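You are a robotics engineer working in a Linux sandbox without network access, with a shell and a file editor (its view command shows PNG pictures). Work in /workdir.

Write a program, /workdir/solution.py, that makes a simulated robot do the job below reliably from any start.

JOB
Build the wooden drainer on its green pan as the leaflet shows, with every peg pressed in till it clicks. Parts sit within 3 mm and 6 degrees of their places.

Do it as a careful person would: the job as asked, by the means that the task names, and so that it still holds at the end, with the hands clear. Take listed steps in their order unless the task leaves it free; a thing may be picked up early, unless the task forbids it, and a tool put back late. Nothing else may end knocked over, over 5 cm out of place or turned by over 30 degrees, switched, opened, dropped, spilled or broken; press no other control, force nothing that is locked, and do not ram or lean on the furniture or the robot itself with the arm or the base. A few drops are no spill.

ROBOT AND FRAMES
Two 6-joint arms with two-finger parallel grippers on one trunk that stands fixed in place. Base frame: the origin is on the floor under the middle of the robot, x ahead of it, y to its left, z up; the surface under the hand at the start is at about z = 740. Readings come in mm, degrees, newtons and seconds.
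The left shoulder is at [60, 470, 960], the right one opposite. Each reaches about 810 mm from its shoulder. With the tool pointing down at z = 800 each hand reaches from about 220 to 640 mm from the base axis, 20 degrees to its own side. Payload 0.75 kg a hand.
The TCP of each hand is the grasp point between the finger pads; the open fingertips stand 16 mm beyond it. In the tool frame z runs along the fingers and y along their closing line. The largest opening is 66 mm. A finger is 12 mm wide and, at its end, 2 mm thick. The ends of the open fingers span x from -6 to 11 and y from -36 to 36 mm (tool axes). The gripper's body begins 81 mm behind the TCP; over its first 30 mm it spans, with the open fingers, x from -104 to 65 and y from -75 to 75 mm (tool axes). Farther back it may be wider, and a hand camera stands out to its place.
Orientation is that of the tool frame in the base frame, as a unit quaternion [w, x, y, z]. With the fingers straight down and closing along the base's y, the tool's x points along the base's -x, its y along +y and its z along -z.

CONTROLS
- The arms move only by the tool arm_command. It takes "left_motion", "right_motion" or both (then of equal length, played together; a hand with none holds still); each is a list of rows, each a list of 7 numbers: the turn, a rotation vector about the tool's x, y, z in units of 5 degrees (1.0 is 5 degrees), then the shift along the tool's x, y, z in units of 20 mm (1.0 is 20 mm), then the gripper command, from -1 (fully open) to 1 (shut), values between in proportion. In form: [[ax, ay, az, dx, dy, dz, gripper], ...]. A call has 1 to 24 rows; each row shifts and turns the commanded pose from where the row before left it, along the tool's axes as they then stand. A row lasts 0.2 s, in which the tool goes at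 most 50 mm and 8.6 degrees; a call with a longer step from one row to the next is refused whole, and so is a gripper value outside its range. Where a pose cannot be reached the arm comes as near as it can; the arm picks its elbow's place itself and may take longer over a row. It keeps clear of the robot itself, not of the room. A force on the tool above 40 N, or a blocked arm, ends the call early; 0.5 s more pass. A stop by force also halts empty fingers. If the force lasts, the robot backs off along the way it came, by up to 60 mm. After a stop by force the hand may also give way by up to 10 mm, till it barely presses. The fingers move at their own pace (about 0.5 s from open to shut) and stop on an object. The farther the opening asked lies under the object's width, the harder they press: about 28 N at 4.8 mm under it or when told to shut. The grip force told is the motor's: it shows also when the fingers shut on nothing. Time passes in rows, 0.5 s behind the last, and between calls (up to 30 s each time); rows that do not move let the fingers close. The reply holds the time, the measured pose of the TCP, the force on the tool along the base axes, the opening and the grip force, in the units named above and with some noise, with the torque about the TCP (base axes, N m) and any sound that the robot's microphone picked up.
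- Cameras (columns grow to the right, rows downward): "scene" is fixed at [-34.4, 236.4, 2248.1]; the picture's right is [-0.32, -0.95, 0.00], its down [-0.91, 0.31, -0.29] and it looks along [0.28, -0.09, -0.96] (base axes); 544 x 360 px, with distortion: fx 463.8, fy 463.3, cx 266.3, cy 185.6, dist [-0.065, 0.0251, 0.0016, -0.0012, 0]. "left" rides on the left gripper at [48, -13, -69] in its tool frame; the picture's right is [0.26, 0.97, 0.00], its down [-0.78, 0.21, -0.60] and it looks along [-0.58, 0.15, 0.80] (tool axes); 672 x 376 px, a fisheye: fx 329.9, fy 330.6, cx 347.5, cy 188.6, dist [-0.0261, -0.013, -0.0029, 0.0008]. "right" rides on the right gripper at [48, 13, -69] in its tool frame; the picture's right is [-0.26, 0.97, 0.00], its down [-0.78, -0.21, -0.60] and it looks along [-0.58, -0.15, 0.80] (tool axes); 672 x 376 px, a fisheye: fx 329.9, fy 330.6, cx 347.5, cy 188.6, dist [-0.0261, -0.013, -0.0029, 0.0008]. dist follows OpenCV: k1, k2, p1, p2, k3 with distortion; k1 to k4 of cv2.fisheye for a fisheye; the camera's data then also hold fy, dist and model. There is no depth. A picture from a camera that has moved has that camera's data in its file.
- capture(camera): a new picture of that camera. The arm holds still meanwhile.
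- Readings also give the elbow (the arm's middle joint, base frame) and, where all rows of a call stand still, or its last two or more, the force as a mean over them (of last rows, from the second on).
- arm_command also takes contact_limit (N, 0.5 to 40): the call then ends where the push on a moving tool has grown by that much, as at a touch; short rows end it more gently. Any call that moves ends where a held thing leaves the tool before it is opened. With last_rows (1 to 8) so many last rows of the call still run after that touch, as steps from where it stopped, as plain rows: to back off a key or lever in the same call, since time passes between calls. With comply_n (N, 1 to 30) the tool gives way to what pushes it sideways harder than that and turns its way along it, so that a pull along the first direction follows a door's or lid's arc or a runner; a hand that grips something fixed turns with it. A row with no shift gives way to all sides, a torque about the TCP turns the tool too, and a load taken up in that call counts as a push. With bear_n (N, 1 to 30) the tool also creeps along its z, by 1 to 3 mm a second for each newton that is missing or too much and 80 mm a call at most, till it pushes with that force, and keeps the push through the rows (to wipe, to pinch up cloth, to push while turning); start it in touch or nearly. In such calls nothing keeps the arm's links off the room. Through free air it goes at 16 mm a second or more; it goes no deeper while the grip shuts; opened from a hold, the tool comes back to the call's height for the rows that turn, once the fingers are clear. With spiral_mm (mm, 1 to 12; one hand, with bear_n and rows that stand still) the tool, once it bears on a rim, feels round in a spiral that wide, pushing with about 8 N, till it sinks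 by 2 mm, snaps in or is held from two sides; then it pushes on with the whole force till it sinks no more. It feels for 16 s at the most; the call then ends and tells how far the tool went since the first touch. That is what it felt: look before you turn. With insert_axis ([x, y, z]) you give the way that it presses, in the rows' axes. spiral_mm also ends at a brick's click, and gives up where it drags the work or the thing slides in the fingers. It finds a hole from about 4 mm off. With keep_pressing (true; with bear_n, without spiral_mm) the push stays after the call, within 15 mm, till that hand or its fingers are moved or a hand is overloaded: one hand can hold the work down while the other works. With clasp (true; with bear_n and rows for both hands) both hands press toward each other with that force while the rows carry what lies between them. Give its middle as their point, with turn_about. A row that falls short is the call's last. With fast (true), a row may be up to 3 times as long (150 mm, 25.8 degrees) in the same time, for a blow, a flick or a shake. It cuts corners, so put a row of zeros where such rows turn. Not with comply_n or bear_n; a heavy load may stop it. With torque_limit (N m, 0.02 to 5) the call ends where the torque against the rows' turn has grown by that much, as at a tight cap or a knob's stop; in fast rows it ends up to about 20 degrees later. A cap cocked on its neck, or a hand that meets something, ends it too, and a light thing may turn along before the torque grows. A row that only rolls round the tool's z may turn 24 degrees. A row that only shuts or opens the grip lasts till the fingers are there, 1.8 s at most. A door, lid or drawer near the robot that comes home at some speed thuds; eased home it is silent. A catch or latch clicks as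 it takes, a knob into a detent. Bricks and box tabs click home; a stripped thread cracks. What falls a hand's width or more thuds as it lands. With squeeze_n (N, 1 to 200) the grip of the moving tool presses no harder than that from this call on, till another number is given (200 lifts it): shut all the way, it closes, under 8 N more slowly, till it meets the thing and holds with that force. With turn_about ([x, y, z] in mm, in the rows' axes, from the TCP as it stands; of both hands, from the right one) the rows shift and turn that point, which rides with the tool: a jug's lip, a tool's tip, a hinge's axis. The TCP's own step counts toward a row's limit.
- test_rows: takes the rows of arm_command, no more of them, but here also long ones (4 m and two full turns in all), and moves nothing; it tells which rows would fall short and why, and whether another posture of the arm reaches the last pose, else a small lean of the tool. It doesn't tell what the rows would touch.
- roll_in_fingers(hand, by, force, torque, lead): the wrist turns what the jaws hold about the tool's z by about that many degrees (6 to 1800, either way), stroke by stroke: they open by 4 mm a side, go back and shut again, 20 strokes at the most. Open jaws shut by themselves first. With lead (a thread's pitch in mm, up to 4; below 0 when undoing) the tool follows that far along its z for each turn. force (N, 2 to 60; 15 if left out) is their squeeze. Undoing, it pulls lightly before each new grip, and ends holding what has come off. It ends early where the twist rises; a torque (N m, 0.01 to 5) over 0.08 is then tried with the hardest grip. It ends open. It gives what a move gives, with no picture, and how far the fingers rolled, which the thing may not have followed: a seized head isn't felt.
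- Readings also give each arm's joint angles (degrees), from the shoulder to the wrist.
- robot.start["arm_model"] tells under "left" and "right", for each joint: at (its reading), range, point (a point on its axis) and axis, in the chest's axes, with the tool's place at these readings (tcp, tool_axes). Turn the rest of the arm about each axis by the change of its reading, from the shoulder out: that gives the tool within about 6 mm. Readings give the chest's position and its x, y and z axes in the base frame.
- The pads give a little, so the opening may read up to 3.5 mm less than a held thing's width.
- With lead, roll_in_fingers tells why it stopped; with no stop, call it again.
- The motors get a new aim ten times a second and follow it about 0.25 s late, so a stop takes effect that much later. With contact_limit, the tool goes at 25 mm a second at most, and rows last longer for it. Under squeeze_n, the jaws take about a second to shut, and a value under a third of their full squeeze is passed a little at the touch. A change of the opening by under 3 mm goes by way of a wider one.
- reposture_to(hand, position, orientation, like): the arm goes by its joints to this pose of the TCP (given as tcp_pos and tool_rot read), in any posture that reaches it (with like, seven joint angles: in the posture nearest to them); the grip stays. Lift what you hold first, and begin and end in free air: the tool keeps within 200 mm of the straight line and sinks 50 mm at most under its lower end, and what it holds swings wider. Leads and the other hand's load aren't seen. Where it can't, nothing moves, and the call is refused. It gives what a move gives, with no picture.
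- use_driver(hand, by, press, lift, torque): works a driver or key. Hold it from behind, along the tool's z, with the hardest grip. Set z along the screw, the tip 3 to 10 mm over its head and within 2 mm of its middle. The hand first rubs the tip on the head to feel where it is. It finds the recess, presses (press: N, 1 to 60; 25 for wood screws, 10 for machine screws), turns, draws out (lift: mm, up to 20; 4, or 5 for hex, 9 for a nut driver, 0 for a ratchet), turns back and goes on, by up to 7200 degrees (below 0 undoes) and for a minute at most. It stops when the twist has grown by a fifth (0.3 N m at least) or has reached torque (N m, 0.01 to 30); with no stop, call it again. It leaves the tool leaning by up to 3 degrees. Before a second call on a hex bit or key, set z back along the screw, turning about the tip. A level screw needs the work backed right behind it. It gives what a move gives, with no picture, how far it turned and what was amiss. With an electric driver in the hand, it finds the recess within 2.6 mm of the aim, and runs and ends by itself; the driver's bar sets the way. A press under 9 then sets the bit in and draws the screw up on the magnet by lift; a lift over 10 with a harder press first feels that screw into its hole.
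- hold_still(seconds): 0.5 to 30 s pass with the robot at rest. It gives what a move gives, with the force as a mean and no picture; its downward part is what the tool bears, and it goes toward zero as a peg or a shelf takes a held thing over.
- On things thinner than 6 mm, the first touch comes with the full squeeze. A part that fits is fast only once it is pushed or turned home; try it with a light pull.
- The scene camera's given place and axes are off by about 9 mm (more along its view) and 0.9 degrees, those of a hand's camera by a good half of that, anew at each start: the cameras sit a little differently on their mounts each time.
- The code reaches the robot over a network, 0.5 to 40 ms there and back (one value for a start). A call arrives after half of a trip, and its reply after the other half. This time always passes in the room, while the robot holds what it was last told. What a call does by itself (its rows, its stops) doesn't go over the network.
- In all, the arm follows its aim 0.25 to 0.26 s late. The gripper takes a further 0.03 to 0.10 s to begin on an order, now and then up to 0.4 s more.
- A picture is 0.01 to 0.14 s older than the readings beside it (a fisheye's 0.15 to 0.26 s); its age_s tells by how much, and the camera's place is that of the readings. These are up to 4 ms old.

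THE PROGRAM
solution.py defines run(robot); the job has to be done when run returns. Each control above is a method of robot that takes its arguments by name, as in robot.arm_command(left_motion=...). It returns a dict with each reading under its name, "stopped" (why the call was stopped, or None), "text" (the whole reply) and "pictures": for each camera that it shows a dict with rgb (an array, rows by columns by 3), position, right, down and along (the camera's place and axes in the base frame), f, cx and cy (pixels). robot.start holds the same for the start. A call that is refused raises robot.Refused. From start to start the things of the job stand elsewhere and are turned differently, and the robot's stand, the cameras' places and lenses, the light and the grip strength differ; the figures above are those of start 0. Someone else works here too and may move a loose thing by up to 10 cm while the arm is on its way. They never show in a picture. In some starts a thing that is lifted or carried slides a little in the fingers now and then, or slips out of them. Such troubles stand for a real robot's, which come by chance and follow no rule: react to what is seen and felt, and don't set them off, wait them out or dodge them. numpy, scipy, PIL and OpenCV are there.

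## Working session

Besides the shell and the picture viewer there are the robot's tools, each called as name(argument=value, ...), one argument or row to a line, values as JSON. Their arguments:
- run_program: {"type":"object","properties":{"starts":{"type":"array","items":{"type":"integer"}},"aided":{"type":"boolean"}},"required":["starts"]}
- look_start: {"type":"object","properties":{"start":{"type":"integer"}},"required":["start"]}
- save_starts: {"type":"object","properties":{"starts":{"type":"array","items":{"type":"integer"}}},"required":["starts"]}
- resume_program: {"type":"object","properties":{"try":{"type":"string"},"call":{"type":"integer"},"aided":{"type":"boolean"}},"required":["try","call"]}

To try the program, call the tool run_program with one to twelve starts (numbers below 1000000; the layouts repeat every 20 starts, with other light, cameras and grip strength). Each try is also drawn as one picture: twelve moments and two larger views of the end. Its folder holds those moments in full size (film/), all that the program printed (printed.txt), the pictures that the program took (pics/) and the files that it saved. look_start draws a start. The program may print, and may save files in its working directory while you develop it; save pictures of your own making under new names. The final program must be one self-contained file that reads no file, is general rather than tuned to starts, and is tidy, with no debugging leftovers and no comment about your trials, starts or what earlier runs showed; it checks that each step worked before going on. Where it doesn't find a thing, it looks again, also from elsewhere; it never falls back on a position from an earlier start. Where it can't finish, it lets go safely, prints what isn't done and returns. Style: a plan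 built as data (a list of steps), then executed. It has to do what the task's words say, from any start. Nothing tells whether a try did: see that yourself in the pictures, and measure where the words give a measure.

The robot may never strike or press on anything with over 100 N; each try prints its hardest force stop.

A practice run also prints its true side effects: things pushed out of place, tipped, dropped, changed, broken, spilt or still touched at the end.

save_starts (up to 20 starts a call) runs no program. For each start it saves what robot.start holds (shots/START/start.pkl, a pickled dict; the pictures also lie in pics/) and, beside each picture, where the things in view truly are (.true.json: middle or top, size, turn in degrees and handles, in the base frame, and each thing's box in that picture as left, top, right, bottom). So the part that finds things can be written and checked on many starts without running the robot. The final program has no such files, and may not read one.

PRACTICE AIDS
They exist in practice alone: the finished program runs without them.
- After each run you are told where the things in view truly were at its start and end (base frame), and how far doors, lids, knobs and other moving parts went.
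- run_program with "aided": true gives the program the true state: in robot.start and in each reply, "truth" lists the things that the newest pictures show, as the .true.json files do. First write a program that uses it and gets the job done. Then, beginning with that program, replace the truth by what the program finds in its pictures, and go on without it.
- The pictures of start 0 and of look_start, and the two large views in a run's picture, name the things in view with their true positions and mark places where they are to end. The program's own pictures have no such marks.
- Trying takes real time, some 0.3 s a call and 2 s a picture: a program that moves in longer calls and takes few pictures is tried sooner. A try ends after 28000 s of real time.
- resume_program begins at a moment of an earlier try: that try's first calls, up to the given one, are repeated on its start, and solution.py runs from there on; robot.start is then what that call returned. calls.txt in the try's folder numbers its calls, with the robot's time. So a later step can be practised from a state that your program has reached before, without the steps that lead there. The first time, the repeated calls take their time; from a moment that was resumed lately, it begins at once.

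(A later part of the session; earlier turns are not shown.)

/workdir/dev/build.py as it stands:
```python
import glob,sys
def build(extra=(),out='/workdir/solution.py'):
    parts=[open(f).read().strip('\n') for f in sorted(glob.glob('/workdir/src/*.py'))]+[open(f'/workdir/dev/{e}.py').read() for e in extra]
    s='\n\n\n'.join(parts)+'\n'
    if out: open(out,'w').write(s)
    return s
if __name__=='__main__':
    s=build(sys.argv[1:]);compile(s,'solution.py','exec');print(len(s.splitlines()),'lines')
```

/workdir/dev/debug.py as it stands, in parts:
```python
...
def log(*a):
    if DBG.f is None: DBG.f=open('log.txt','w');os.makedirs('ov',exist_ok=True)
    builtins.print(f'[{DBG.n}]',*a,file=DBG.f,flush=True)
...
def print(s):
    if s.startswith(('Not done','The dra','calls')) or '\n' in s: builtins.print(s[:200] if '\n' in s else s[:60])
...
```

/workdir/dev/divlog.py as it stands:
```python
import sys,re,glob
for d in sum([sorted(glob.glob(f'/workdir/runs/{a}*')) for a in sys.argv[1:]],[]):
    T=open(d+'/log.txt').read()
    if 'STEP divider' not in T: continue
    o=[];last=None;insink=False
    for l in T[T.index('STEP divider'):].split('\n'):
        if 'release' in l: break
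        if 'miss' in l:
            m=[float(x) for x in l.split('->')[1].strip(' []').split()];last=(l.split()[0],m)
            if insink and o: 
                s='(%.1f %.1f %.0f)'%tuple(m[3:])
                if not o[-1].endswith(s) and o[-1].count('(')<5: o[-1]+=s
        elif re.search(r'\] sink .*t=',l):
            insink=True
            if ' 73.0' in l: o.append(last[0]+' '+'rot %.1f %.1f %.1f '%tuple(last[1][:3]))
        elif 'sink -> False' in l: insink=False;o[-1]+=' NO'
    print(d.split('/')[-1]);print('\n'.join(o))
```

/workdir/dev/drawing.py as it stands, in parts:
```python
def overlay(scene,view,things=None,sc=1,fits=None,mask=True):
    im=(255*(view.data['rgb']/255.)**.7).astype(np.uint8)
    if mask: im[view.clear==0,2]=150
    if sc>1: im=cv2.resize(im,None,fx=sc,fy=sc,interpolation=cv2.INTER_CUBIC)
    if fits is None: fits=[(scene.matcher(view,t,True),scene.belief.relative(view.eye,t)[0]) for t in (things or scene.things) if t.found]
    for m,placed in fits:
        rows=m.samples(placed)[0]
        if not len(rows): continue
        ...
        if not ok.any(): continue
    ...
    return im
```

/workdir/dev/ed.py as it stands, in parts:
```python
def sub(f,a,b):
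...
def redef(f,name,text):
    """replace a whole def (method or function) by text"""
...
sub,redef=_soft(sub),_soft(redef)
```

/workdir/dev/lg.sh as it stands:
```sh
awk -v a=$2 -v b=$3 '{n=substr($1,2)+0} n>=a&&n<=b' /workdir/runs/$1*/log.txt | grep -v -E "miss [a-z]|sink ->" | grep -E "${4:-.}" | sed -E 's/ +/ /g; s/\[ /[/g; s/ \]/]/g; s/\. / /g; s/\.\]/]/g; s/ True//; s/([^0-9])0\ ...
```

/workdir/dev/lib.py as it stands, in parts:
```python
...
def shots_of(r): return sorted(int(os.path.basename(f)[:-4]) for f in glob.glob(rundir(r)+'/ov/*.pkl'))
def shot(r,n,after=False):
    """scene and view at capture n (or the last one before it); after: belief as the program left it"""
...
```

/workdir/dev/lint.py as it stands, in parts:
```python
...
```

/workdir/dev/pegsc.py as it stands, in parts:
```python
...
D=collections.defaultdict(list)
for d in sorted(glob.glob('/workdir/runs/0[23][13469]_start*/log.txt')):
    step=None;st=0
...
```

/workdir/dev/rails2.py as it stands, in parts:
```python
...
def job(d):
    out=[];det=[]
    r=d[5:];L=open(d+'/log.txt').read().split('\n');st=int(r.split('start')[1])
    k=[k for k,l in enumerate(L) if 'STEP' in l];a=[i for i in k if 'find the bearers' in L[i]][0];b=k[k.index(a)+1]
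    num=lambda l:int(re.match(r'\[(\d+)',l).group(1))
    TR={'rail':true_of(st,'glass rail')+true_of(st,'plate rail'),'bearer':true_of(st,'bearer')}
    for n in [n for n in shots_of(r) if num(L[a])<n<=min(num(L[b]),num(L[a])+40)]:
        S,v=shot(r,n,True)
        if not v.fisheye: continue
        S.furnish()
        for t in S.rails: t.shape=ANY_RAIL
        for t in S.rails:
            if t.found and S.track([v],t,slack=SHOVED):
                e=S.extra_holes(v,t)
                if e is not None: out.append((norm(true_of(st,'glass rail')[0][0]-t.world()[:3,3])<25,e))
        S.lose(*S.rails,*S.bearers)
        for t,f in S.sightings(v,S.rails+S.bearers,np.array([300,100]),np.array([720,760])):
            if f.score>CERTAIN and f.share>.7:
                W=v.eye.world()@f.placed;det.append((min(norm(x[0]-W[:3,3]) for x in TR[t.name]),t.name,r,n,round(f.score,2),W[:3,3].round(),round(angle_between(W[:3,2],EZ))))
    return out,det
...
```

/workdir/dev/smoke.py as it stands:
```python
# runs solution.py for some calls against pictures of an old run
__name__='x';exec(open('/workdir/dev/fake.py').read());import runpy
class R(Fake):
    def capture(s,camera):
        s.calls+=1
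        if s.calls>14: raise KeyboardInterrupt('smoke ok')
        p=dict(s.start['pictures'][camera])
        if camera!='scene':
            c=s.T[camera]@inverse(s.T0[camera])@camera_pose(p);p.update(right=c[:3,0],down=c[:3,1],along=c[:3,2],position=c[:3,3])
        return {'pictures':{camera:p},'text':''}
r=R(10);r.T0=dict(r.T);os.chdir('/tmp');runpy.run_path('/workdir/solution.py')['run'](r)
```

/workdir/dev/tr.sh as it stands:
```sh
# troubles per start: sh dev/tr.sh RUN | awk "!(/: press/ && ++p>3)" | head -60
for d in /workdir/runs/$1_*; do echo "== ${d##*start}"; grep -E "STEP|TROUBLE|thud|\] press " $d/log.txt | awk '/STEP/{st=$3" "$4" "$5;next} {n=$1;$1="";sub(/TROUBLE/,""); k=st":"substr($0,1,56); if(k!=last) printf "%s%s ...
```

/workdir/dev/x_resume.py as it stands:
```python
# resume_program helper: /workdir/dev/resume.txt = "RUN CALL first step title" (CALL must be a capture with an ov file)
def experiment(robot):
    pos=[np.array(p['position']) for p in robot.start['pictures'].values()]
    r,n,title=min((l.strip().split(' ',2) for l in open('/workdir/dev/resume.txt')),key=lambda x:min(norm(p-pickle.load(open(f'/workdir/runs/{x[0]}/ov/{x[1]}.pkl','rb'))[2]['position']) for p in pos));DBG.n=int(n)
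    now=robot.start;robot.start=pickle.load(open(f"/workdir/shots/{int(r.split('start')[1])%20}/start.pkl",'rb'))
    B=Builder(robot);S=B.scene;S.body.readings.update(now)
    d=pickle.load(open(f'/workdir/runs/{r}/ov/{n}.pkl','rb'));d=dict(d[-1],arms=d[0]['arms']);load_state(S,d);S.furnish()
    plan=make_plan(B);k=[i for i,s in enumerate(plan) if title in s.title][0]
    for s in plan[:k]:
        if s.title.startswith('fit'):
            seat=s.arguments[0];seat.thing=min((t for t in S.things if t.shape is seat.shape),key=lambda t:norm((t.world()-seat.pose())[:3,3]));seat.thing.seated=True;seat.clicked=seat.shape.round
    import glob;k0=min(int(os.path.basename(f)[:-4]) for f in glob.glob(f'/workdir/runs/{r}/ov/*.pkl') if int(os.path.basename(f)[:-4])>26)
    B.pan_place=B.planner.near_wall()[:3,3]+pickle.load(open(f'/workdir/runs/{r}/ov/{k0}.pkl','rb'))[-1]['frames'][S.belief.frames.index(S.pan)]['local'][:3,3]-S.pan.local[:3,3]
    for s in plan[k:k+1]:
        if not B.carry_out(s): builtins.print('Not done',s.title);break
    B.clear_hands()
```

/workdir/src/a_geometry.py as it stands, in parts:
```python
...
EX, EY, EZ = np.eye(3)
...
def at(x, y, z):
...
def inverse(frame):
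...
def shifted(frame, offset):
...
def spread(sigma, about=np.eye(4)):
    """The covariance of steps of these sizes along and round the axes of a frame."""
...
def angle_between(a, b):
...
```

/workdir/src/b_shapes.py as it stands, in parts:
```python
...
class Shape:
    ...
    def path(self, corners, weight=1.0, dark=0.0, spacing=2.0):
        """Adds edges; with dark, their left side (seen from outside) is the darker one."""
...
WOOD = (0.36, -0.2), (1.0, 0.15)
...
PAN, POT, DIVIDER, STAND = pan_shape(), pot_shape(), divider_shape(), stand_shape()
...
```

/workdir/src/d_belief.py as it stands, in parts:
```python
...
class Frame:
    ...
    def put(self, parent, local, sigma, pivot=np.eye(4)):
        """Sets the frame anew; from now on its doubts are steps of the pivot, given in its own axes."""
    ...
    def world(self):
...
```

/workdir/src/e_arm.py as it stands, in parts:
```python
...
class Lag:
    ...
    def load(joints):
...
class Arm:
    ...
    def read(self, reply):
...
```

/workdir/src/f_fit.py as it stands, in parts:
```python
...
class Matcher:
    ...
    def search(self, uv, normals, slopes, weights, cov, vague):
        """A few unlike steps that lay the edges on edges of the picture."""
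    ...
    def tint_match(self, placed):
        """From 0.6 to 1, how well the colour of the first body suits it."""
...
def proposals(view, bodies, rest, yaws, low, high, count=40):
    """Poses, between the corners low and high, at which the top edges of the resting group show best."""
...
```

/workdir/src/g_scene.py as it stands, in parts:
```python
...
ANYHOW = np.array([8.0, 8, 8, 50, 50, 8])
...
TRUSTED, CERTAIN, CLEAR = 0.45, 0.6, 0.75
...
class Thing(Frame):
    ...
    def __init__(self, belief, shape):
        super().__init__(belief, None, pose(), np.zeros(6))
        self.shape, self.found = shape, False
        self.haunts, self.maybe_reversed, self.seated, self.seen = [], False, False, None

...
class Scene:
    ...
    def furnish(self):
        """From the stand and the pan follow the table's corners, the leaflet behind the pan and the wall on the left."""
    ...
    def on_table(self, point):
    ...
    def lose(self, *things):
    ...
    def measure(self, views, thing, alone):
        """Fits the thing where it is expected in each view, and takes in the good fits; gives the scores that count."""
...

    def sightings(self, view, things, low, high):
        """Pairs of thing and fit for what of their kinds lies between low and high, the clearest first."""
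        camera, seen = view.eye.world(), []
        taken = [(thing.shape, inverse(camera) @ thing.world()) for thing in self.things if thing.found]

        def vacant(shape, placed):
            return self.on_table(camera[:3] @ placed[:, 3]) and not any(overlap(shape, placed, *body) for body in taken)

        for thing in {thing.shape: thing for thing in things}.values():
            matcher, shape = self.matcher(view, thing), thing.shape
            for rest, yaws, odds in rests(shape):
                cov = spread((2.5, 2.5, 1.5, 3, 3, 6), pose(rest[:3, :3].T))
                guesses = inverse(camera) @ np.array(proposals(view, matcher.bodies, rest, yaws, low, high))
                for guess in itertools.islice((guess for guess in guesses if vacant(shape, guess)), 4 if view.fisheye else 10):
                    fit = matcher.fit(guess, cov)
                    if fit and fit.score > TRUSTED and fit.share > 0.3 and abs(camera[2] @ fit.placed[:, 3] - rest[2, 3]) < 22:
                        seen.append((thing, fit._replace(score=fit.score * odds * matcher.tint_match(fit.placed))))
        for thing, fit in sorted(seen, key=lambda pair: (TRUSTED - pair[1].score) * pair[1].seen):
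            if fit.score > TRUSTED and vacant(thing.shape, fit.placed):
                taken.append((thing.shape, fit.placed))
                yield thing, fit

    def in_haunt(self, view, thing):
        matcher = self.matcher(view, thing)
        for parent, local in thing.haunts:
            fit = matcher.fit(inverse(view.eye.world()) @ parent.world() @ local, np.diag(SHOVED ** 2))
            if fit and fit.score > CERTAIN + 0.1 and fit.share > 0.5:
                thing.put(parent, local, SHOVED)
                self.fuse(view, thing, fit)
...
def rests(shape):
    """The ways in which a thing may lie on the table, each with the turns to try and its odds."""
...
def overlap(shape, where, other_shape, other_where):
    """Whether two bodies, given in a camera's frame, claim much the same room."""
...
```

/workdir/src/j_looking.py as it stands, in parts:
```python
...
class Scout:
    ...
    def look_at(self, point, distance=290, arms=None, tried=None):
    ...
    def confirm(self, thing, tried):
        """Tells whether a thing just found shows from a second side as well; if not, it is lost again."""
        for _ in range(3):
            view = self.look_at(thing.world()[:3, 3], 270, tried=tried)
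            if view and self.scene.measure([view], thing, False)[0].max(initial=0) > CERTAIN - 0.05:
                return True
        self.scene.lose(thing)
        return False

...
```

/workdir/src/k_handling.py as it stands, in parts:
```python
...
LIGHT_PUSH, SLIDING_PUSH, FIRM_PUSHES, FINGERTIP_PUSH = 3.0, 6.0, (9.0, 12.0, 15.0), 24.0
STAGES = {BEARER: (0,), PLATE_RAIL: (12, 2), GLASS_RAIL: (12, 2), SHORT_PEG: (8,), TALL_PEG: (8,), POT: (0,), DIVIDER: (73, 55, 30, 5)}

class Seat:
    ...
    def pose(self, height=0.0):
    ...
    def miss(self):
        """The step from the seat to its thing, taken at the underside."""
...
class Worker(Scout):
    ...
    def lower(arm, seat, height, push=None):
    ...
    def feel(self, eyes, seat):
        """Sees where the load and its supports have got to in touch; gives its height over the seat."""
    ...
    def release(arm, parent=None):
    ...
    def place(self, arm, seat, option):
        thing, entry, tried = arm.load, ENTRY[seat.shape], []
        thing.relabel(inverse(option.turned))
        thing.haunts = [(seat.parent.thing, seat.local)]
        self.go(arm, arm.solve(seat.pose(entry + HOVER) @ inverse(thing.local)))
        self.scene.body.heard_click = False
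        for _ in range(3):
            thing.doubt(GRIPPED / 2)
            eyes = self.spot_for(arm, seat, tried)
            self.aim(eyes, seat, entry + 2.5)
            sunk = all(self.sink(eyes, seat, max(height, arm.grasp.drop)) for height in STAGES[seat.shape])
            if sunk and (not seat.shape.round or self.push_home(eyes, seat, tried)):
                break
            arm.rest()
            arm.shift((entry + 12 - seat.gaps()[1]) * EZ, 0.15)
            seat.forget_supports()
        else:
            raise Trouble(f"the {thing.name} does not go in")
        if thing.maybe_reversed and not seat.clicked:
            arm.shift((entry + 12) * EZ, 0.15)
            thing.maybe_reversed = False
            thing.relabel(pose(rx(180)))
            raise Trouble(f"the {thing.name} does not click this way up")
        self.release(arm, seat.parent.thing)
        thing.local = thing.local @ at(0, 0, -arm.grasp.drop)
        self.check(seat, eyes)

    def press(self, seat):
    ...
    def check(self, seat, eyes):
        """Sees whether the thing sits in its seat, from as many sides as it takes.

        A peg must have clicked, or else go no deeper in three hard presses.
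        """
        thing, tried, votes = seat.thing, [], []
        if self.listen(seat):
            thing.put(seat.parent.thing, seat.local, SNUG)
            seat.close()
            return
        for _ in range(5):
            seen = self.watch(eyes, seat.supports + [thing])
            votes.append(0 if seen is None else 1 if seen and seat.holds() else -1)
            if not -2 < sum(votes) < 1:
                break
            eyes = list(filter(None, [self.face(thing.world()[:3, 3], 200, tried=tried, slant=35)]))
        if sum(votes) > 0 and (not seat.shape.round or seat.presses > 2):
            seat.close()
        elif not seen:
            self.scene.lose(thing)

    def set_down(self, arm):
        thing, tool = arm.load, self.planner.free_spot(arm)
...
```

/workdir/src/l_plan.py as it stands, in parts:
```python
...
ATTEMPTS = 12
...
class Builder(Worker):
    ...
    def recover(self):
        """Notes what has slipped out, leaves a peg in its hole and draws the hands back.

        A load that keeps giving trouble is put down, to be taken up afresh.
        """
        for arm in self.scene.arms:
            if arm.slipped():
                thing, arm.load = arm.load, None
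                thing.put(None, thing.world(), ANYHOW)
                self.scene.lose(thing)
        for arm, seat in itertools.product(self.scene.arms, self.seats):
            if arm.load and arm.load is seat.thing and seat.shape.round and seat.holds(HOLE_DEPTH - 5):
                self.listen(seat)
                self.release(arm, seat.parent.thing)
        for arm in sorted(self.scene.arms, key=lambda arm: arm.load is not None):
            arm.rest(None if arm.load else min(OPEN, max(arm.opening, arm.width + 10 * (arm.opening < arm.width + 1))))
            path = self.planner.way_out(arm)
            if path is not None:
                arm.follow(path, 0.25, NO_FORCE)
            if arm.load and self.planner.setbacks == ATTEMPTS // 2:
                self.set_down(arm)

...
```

```bash
cd /workdir && export OMP_NUM_THREADS=1 OPENBLAS_NUM_THREADS=1 && python - <<'E'
exec(open('dev/ed.py').read())
sub('g','''        self.shape, self.found = shape, False
''','''        self.shape, self.found, self.fallen = shape, False, False
''')
redef('g','sightings','''    def sightings(self, view, things, low, high):
        """Pairs of thing and fit for what of their kinds lies between low and high, the clearest first.

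        What has fallen may also lie in the pan, or aslant on other parts.
        """
        camera, seen, fallen = view.eye.world(), [], any(thing.fallen for thing in things)
        taken = [(thing.shape, inverse(camera) @ thing.world()) for thing in self.things
                 if thing.found and not (fallen and thing is self.pan)]
        lifts, tilt = ((0, 14, 28), 5.0) if fallen else ((0,), 2.5)

        def vacant(shape, placed):
            return self.on_table(camera[:3] @ placed[:, 3]) and not any(overlap(shape, placed, *body) for body in taken)

        for thing in {thing.shape: thing for thing in things}.values():
            matcher, shape = self.matcher(view, thing), thing.shape
            for (rest, yaws, odds), lift in itertools.product(rests(shape), lifts):
                rest = shifted(rest, lift * EZ)
                cov = spread((tilt, tilt, 1.5, 3, 3, 6), pose(rest[:3, :3].T))
                guesses = inverse(camera) @ np.array(proposals(view, matcher.bodies, rest, yaws, low, high))
                for guess in itertools.islice((guess for guess in guesses if vacant(shape, guess)), 4 if view.fisheye else 10):
                    fit = matcher.fit(guess, cov)
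                    if fit and fit.score > TRUSTED and fit.share > 0.3 and abs(camera[2] @ fit.placed[:, 3] - rest[2, 3]) < 22:
                        seen.append((thing, fit._replace(score=fit.score * odds * matcher.tint_match(fit.placed))))
        for thing, fit in sorted(seen, key=lambda pair: (TRUSTED - pair[1].score) * pair[1].seen):
            if fit.score > TRUSTED and vacant(thing.shape, fit.placed):
                taken.append((thing.shape, fit.placed))
                yield thing, fit
''')
sub('l','''                thing.put(None, thing.world(), ANYHOW)
''','''                thing.put(None, thing.world(), ANYHOW)
                thing.fallen = True
''')
sub('l','''        A load that keeps giving trouble is put down, to be taken up afresh.
''','''        A load that keeps giving trouble is put down, to be taken up afresh; not so the divider, which cannot stand.
''')
sub('l','if arm.load and self.planner.setbacks == ATTEMPTS // 2:','if arm.load and arm.load.shape is not DIVIDER and self.planner.setbacks == ATTEMPTS // 2:')
sub('k','''        elif not seen:
            self.scene.lose(thing)
''','''        elif not seen:
            thing.fallen = True
            self.scene.lose(thing)
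''')
sub('k','DIVIDER: (73, 55, 30, 5)}','DIVIDER: (73, 55, 30)}')
sub('k','''        self.release(arm, seat.parent.thing)
        thing.local = thing.local @ at(0, 0, -arm.grasp.drop)
        self.check(seat, eyes)
''','''        if arm.grasp.drop:
            self.let_slide(eyes, seat)
        else:
            self.release(arm, seat.parent.thing)
        self.check(seat, eyes)

    def let_slide(self, eyes, seat):
        """Takes the divider as far down its slot as the fingers can follow, and lets it slide the rest."""
        arm, thing = eyes[-1], seat.thing
        self.lower(arm, seat, arm.grasp.drop - 1.5, LIGHT_PUSH)
        self.feel(eyes, seat)
        self.release(arm, seat.parent.thing)
        thing.haunts.append((thing.parent, thing.local))
        thing.local = thing.local @ at(0, 0, -seat.miss()[5])
''')
sub('j','''        for _ in range(3):
            view = self.look_at(thing.world()[:3, 3], 270, tried=tried)
            if view and self.scene.measure([view], thing, False)[0].max(initial=0) > CERTAIN - 0.05:''','''        enough = CERTAIN + (0.07 if thing.shape.tint is WOOD else -0.05)
        for _ in range(3):
            view = self.look_at(thing.world()[:3, 3], 270, tried=tried)
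            if view and self.scene.measure([view], thing, False)[0].max(initial=0) > enough:''')
E
cat > dev/fallen.py <<'E'
exec(open('/workdir/dev/lib.py').read())
import re
from multiprocessing import Pool
J=[];SC={}
for d in sorted(glob.glob('runs/0[123][13468]_start*/log.txt')):
    T=open(d).read()
    for m in re.finditer(r'\[(\d+)\] TROUBLE the (bearer|\w+ rail) has slipped',T):
        if not any(j[0]==d[5:-8] and abs(j[1]-int(m.group(1)))<9 for j in J): J.append((d[5:-8],int(m.group(1))))
    for m in re.finditer(r'pick (bearer|\w+ rail).*\n(?:.*mov.*\n)+.*trk . \1 \w+ sc(\d+)(?: JUMP (\d+))?',T): SC.setdefault(m.group(1),[]).append(int(m.group(3) or m.group(2)))
for k,v in SC.items(): print(k,len(v),sorted(v)[:14])
def job(j):
    r,n=j;o=f'{r[:3]}_{r[9:]} {n}:'
    for k in [k for k in shots_of(r) if k>n][:2]:
        S,v=shot(r,k);S.furnish();T=[t for t in S.things if not t.found]
        if not T or not v.fisheye: break
        for t in T: t.fallen=True
        p=T[0].world()[:2,3];t0=time.time()
        for t,f in S.sightings(v,T,*np.clip([p-130,p+130],*S.table)):
            W=v.eye.world()@f.placed;o+=f' [{k}] {f.score:.2f}/{f.share:.1f} {W[:3,3].round().astype(int)} {angle_between(W[:3,2],EZ):.0f}'
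    return o+f' {time.time()-t0:.0f}s'
print('\n'.join(Pool(2).map(job,J,1)))
E
python dev/fallen.py
```

```text
018_66 168: [172] 0.81/0.9 [486 288 759] 0 3s
023_80 187: [192] 0.69/1.0 [509 405 759] 0 3s
023_87 101: [106] 0.76/0.8 [543 196 753] 90 3s
024_104 225: [229] 0.86/1.0 [601 295 759] 1 [229] 0.54/0.8 [600 317 787] 92 3s
024_104 290: [295] 0.78/0.9 [623 253 759] 1 3s
026_98 158: [162] 0.85/1.0 [435 450 758] 1 3s
034_120 92: [96] 0.72/1.0 [463 279 760] 3 [98] 0.72/1.0 [461 270 760] 71 2s
034_124 120: [125] 0.77/1.0 [424 -32 754] 2 3s
034_124 186: [190] 0.80/1.0 [596 256 760] 1 3s
034_124 403: [408] 0.82/0.9 [589 396 758] 0 [408] 0.47/1.0 [531 178 753] 99 3s
```

```bash
cd /workdir && export OMP_NUM_THREADS=1 OPENBLAS_NUM_THREADS=1 && python - <<'E'
import re,glob,os
SC={}
for d in sorted(glob.glob('runs/0[23][13469]_start*/log.txt')):
    for m in re.finditer(r'pick (bearer|\w+ rail).*\n(?:.*(?:mov|seize).*\n)+.*trk . \1 \w+ sc(\d+)(?: JUMP (\d+))?',open(d).read()): SC.setdefault(m.group(1),[]).append(int(m.group(3) or m.group(2)))
for k,v in SC.items(): print(k,len(v),[x for x in sorted(v) if x>45][:12])
s=open('dev/x_resume.py').read()
s=s.replace("for s in plan[k:k+1]:","for t in S.things: t.fallen=not t.found\n    for s in plan[k:k+(1 if 'divider' in title else 3)]:");open('dev/x_resume.py','w').write(s)
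r='034_start125';n=int(re.search(r'\[(\d+)\] STEP divider',open(f'runs/{r}/log.txt').read()).group(1));n=max(k for k in(int(os.path.basename(f)[:-4]) for f in glob.glob(f'runs/{r}/ov/*.pkl')) if k<=n)
open('dev/resume.txt','w').write(f'{r} {n} fit the divider\n034_start120 96 fit the bearer 1\n');print(n)
E
python dev/fake.py 5 | cut -c1-200; python dev/build.py; python dev/lint.py; python dev/smoke.py 2>&1 | tail -1; python dev/build.py debug x_resume; sh dev/lg.sh 034_start124 704 708 'mov|TROU|pick|place|say|spot' | cut -c1-110 | tail -5;sh dev/lg.sh 034_start124 750 756 'mov|TROU|pick|place|say|spot' | cut -c1-110 | tail -6
```

```text
bearer 113 [53, 56, 56, 57, 63, 68, 69, 70, 70, 71, 71, 72]
plate rail 107 [47, 73, 73, 75, 76, 76, 77, 77, 78, 78, 78, 79]
glass rail 54 [78, 80, 81, 81, 81, 82, 82, 83, 83, 83, 83, 83]
1266
5 cpu39 t1327 c979 room4 l0 l8 l0 l8 l0 rlrl5 rlrl15 rlrl25 l30 rlrl0 rlrl0 rlrl5 rlrl10 l35 rlrl0 rlrl0 rlrl0 r30 r16 r40 
2369 lines
unused []
attrs? {'arm'}
KeyboardInterrupt: smoke ok
2482 lines
[704] mov l [396 150 888] err [-1.2 -.7 -0] .6deg q [-31 18 130 -128 43 35]
[707] say stopped in row 5 (right hand): the force on the tool passed its limit at 40 N (the readings are from
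[708] mov r [502 54 892] err [6.4 -3 21.6] 1.8deg F [0 0 0] [-16.4, -18.3, -5.0]
[708] TROUBLE the right arm was stopped in row 5 (right hand): the force on the tool passed its limit at 40 N 
[751] mov r [500 24 876] err [4.2 .7 4.6] .3deg q [49 57 35 -3 65 -2]
[751] spot_for right peg 3 of the middle rail t=1156
[752] mov l [363 50 834] err [-2.4 -.3 .1] .9deg q [-69 35 97 66 47 -75]
[755] say stopped in row 3 (right hand): the force on the tool passed its limit at 40 N (the readings are from
[756] mov r [507 19 887] err [7.1 -4.7 12.4] 1.2deg F [0 0 0] [-12.3, -12.4, -1.2]
[756] TROUBLE the right arm was stopped in row 3 (right hand): the force on the tool passed its limit at 40 N 
```

resume_program(
  try="034_start120",
  call=96,
)

```text
start 120: the program ran to its end; ended at 806 s after 298 calls; force stops 0; side effects: none; picture: runs/035_start120/film.png
truly, at the start (base frame, mm): green drainer pan middle [444.0, 112.0, 747.0], turned -95.0 degrees; notched bearer middle [476.0, 428.0, 761.0], turned -94.0 degrees; notched bearer middle [408.0, 361.0, 761.0], turned -93.0 degrees; plate rail middle [398.0, 640.0, 757.0], turned -141.0 degrees; plate rail middle [296.0, 154.0, 752.0], turned -90.0 degrees; glass rail middle [416.0, 510.0, 760.0], turned -3.0 degrees; cream cutlery pot middle [558.0, -278.0, 790.0], turned -12.0 degrees; green pot divider middle [525.0, -148.0, 798.0], turned -90.0 degrees; short drainer peg middle [320.0, -118.0, 786.0], turned -90.0 degrees; short drainer peg middle [320.0, -164.0, 786.0], turned -90.0 degrees; short drainer peg middle [320.0, -210.0, 786.0], turned -90.0 degrees; short drainer peg middle [320.0, -256.0, 786.0], turned -90.0 degrees; short drainer peg middle [320.0, -302.0, 786.0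], turned -90.0 degrees; short drainer peg middle [368.0, -118.0, 786.0], turned -90.0 degrees; short drainer peg middle [368.0, -164.0, 786.0], turned -90.0 degrees; short drainer peg middle [368.0, -210.0, 786.0], turned -90.0 degrees
truly, at the end (base frame, mm): green drainer pan middle [444.0, 114.0, 747.0], turned -95.0 degrees; notched bearer middle [439.0, 54.0, 758.0], turned -95.0 degrees; notched bearer middle [455.0, 244.0, 758.0], turned 85.0 degrees; plate rail middle [398.0, 640.0, 757.0], turned -141.0 degrees; plate rail middle [296.0, 154.0, 752.0], turned -90.0 degrees; glass rail middle [416.0, 510.0, 760.0], turned -3.0 degrees; cream cutlery pot middle [558.0, -278.0, 790.0], turned -12.0 degrees; green pot divider middle [525.0, -148.0, 798.0], turned -90.0 degrees; short drainer peg middle [320.0, -118.0, 786.0], turned -90.0 degrees; short drainer peg middle [320.0, -164.0, 786.0], turned -90.0 degrees; short drainer peg middle [320.0, -210.0, 786.0], turned -90.0 degrees; short drainer peg middle [320.0, -256.0, 786.0], turned -90.0 degrees; short drainer peg middle [320.0, -302.0, 786.0], turned -90.0 degrees; short drainer peg middle [368.0, -118.0, 786.0], turned -90.0 degrees; short drainer peg middle [368.0, -164.0, 786.0], turned -90.0 degrees; short drainer peg middle [368.0, -210.0, 786.0], turned -90.0 degrees
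calls 394 sim 806s real 522s cpu 93s
```

resume_program(
  try="034_start125",
  call=1266,
)

```text
start 125: the program ran to its end; ended at 2217 s after 213 calls; force stops 0; side effects: none; picture: runs/036_start125/film.png
truly, at the start (base frame, mm): green drainer pan middle [509.0, 118.0, 747.0], turned -83.0 degrees; notched bearer middle [547.0, 407.0, 761.0], turned 87.0 degrees; notched bearer middle [509.0, 361.0, 761.0], turned -86.0 degrees; plate rail middle [495.0, 560.0, 760.0], turned 4.0 degrees; plate rail middle [340.0, 228.0, 752.0], turned -83.0 degrees; glass rail middle [429.0, 460.0, 760.0], turned 12.0 degrees; cream cutlery pot middle [564.0, -329.0, 790.0], turned 28.0 degrees; green pot divider middle [575.0, -148.0, 798.0], turned -90.0 degrees; short drainer peg middle [370.0, -118.0, 786.0], turned -90.0 degrees; short drainer peg middle [370.0, -164.0, 786.0], turned -90.0 degrees; short drainer peg middle [370.0, -210.0, 786.0], turned -90.0 degrees; short drainer peg middle [370.0, -256.0, 786.0], turned -90.0 degrees; short drainer peg middle [370.0, -302.0, 786.0], turned -90.0 degrees; short drainer peg middle [418.0, -118.0, 786.0], turned -90.0 degrees; short drainer peg middle [418.0, -164.0, 786.0], turned -90.0 degrees; short drainer peg middle [418.0, -210.0, 786.0], turned -90.0 degrees
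truly, at the end (base frame, mm): green drainer pan middle [509.0, 118.0, 747.0], turned -83.0 degrees; notched bearer middle [517.0, 58.0, 758.0], turned 97.0 degrees; notched bearer middle [493.0, 247.0, 758.0], turned -83.0 degrees; plate rail middle [443.0, 144.0, 765.0], turned -83.0 degrees; plate rail middle [505.0, 153.0, 765.0], turned -83.0 degrees; glass rail middle [566.0, 161.0, 765.0], turned -83.0 degrees; cream cutlery pot middle [525.0, -14.0, 787.0], turned 97.0 degrees; green pot divider middle [525.0, -14.0, 799.0], turned -82.0 degrees; short drainer peg middle [496.0, 224.0, 801.0], turned -55.0 degrees; short drainer peg middle [500.0, 189.0, 801.0], turned 113.0 degrees; short drainer peg middle [505.0, 153.0, 801.0], turned 128.0 degrees; short drainer peg middle [509.0, 117.0, 801.0], turned 109.0 degrees; short drainer peg middle [514.0, 81.0, 801.0], turned 129.0 degrees; short drainer peg middle [434.0, 215.0, 801.0], turned 51.0 degrees; short drainer peg middle [438.0, 180.0, 801.0], turned -172.0 degrees; short drainer peg middle [443.0, 144.0, 801.0], turned 129.0 degrees
calls 1479 sim 2217s real 368s cpu 44s
```

```bash
cd /workdir; cp -r src bak/src10; sh dev/tr.sh 035 | cut -c1-100; sh dev/tr.sh 036 | cut -c1-100; grep "saw\|find\|pick\|STEP" runs/035_start120/log.txt | cut -c1-70 | head -16; python dev/divlog.py 036 | cut -c1-110
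```

```text
== 120
[239] bearer 1 :  the bearer is not gripped++
== 125
[1371] divider  :  the divider does not go in
[96] STEP bearer 1
[96] find pan t=0
[96] find peg stand t=0
[96] find bearer t=0
[98]    saw bearer sc0.61 sh0.85 [463. 280. 757.] 175 7
[98]    saw bearer sc0.51 sh1.00 [461. 263. 796.] 175 170
[109]    saw bearer sc0.61 sh0.99 [463. 277. 758.] 174 11
[119]    saw bearer sc0.71 sh1.00 [431. 279. 767.] 174 87
[119]    saw bearer sc0.69 sh1.00 [426. 279. 782.] 174 87
[119]    saw bearer sc0.68 sh0.99 [432. 296. 758.] 178 2
[119]    saw bearer sc0.65 sh1.00 [275. 106. 758.] 91 4
[119]    saw bearer sc0.63 sh1.00 [270. 108. 785.] 91 5
[119]    saw bearer sc0.67 sh0.90 [446. 432. 786.] 176 178
[119]    saw bearer sc0.61 sh0.92 [443. 457. 758.] 176 175
[119]    saw bearer sc0.49 sh1.00 [272. 239. 771.] 91 5
[119]    saw bearer sc0.49 sh0.93 [498. 273. 755.] 174 88
036_start125
[1288] rot -0.1 -0.0 -0.2 (4.5 4.8 76) NO
[1321] rot 0.2 0.0 0.0 (-0.3 0.6 76)(1.8 -1.4 78)(-0.7 0.5 79)(0.6 0.8 79) NO
[1366] rot -0.1 -0.1 0.0 (-8.3 -9.6 66) NO
[1403] rot -0.0 0.2 0.1 (2.3 -0.9 82)(0.3 -0.7 86)(-0.4 -0.2 87)(1.1 -1.7 86) NO
[1453] rot 0.1 -0.1 0.1 (-0.7 1.9 78)(-1.0 0.4 74)(-0.7 0.8 56)(-0.9 -0.1 30)(-0.6 -2.4 18)
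```

```bash
cd /workdir && ls && wc -l src/* && diff -rq src bak/src10
```

```text
bak
data
dev
pics
runs
shots
solution.py
src
start0
view
   139 src/a_geometry.py
   239 src/b_shapes.py
   126 src/c_view.py
   146 src/d_belief.py
   205 src/e_arm.py
   177 src/f_fit.py
   275 src/g_scene.py
    99 src/h_grasps.py
   258 src/i_planner.py
   135 src/j_looking.py
   372 src/k_handling.py
   176 src/l_plan.py
  2347 total
```

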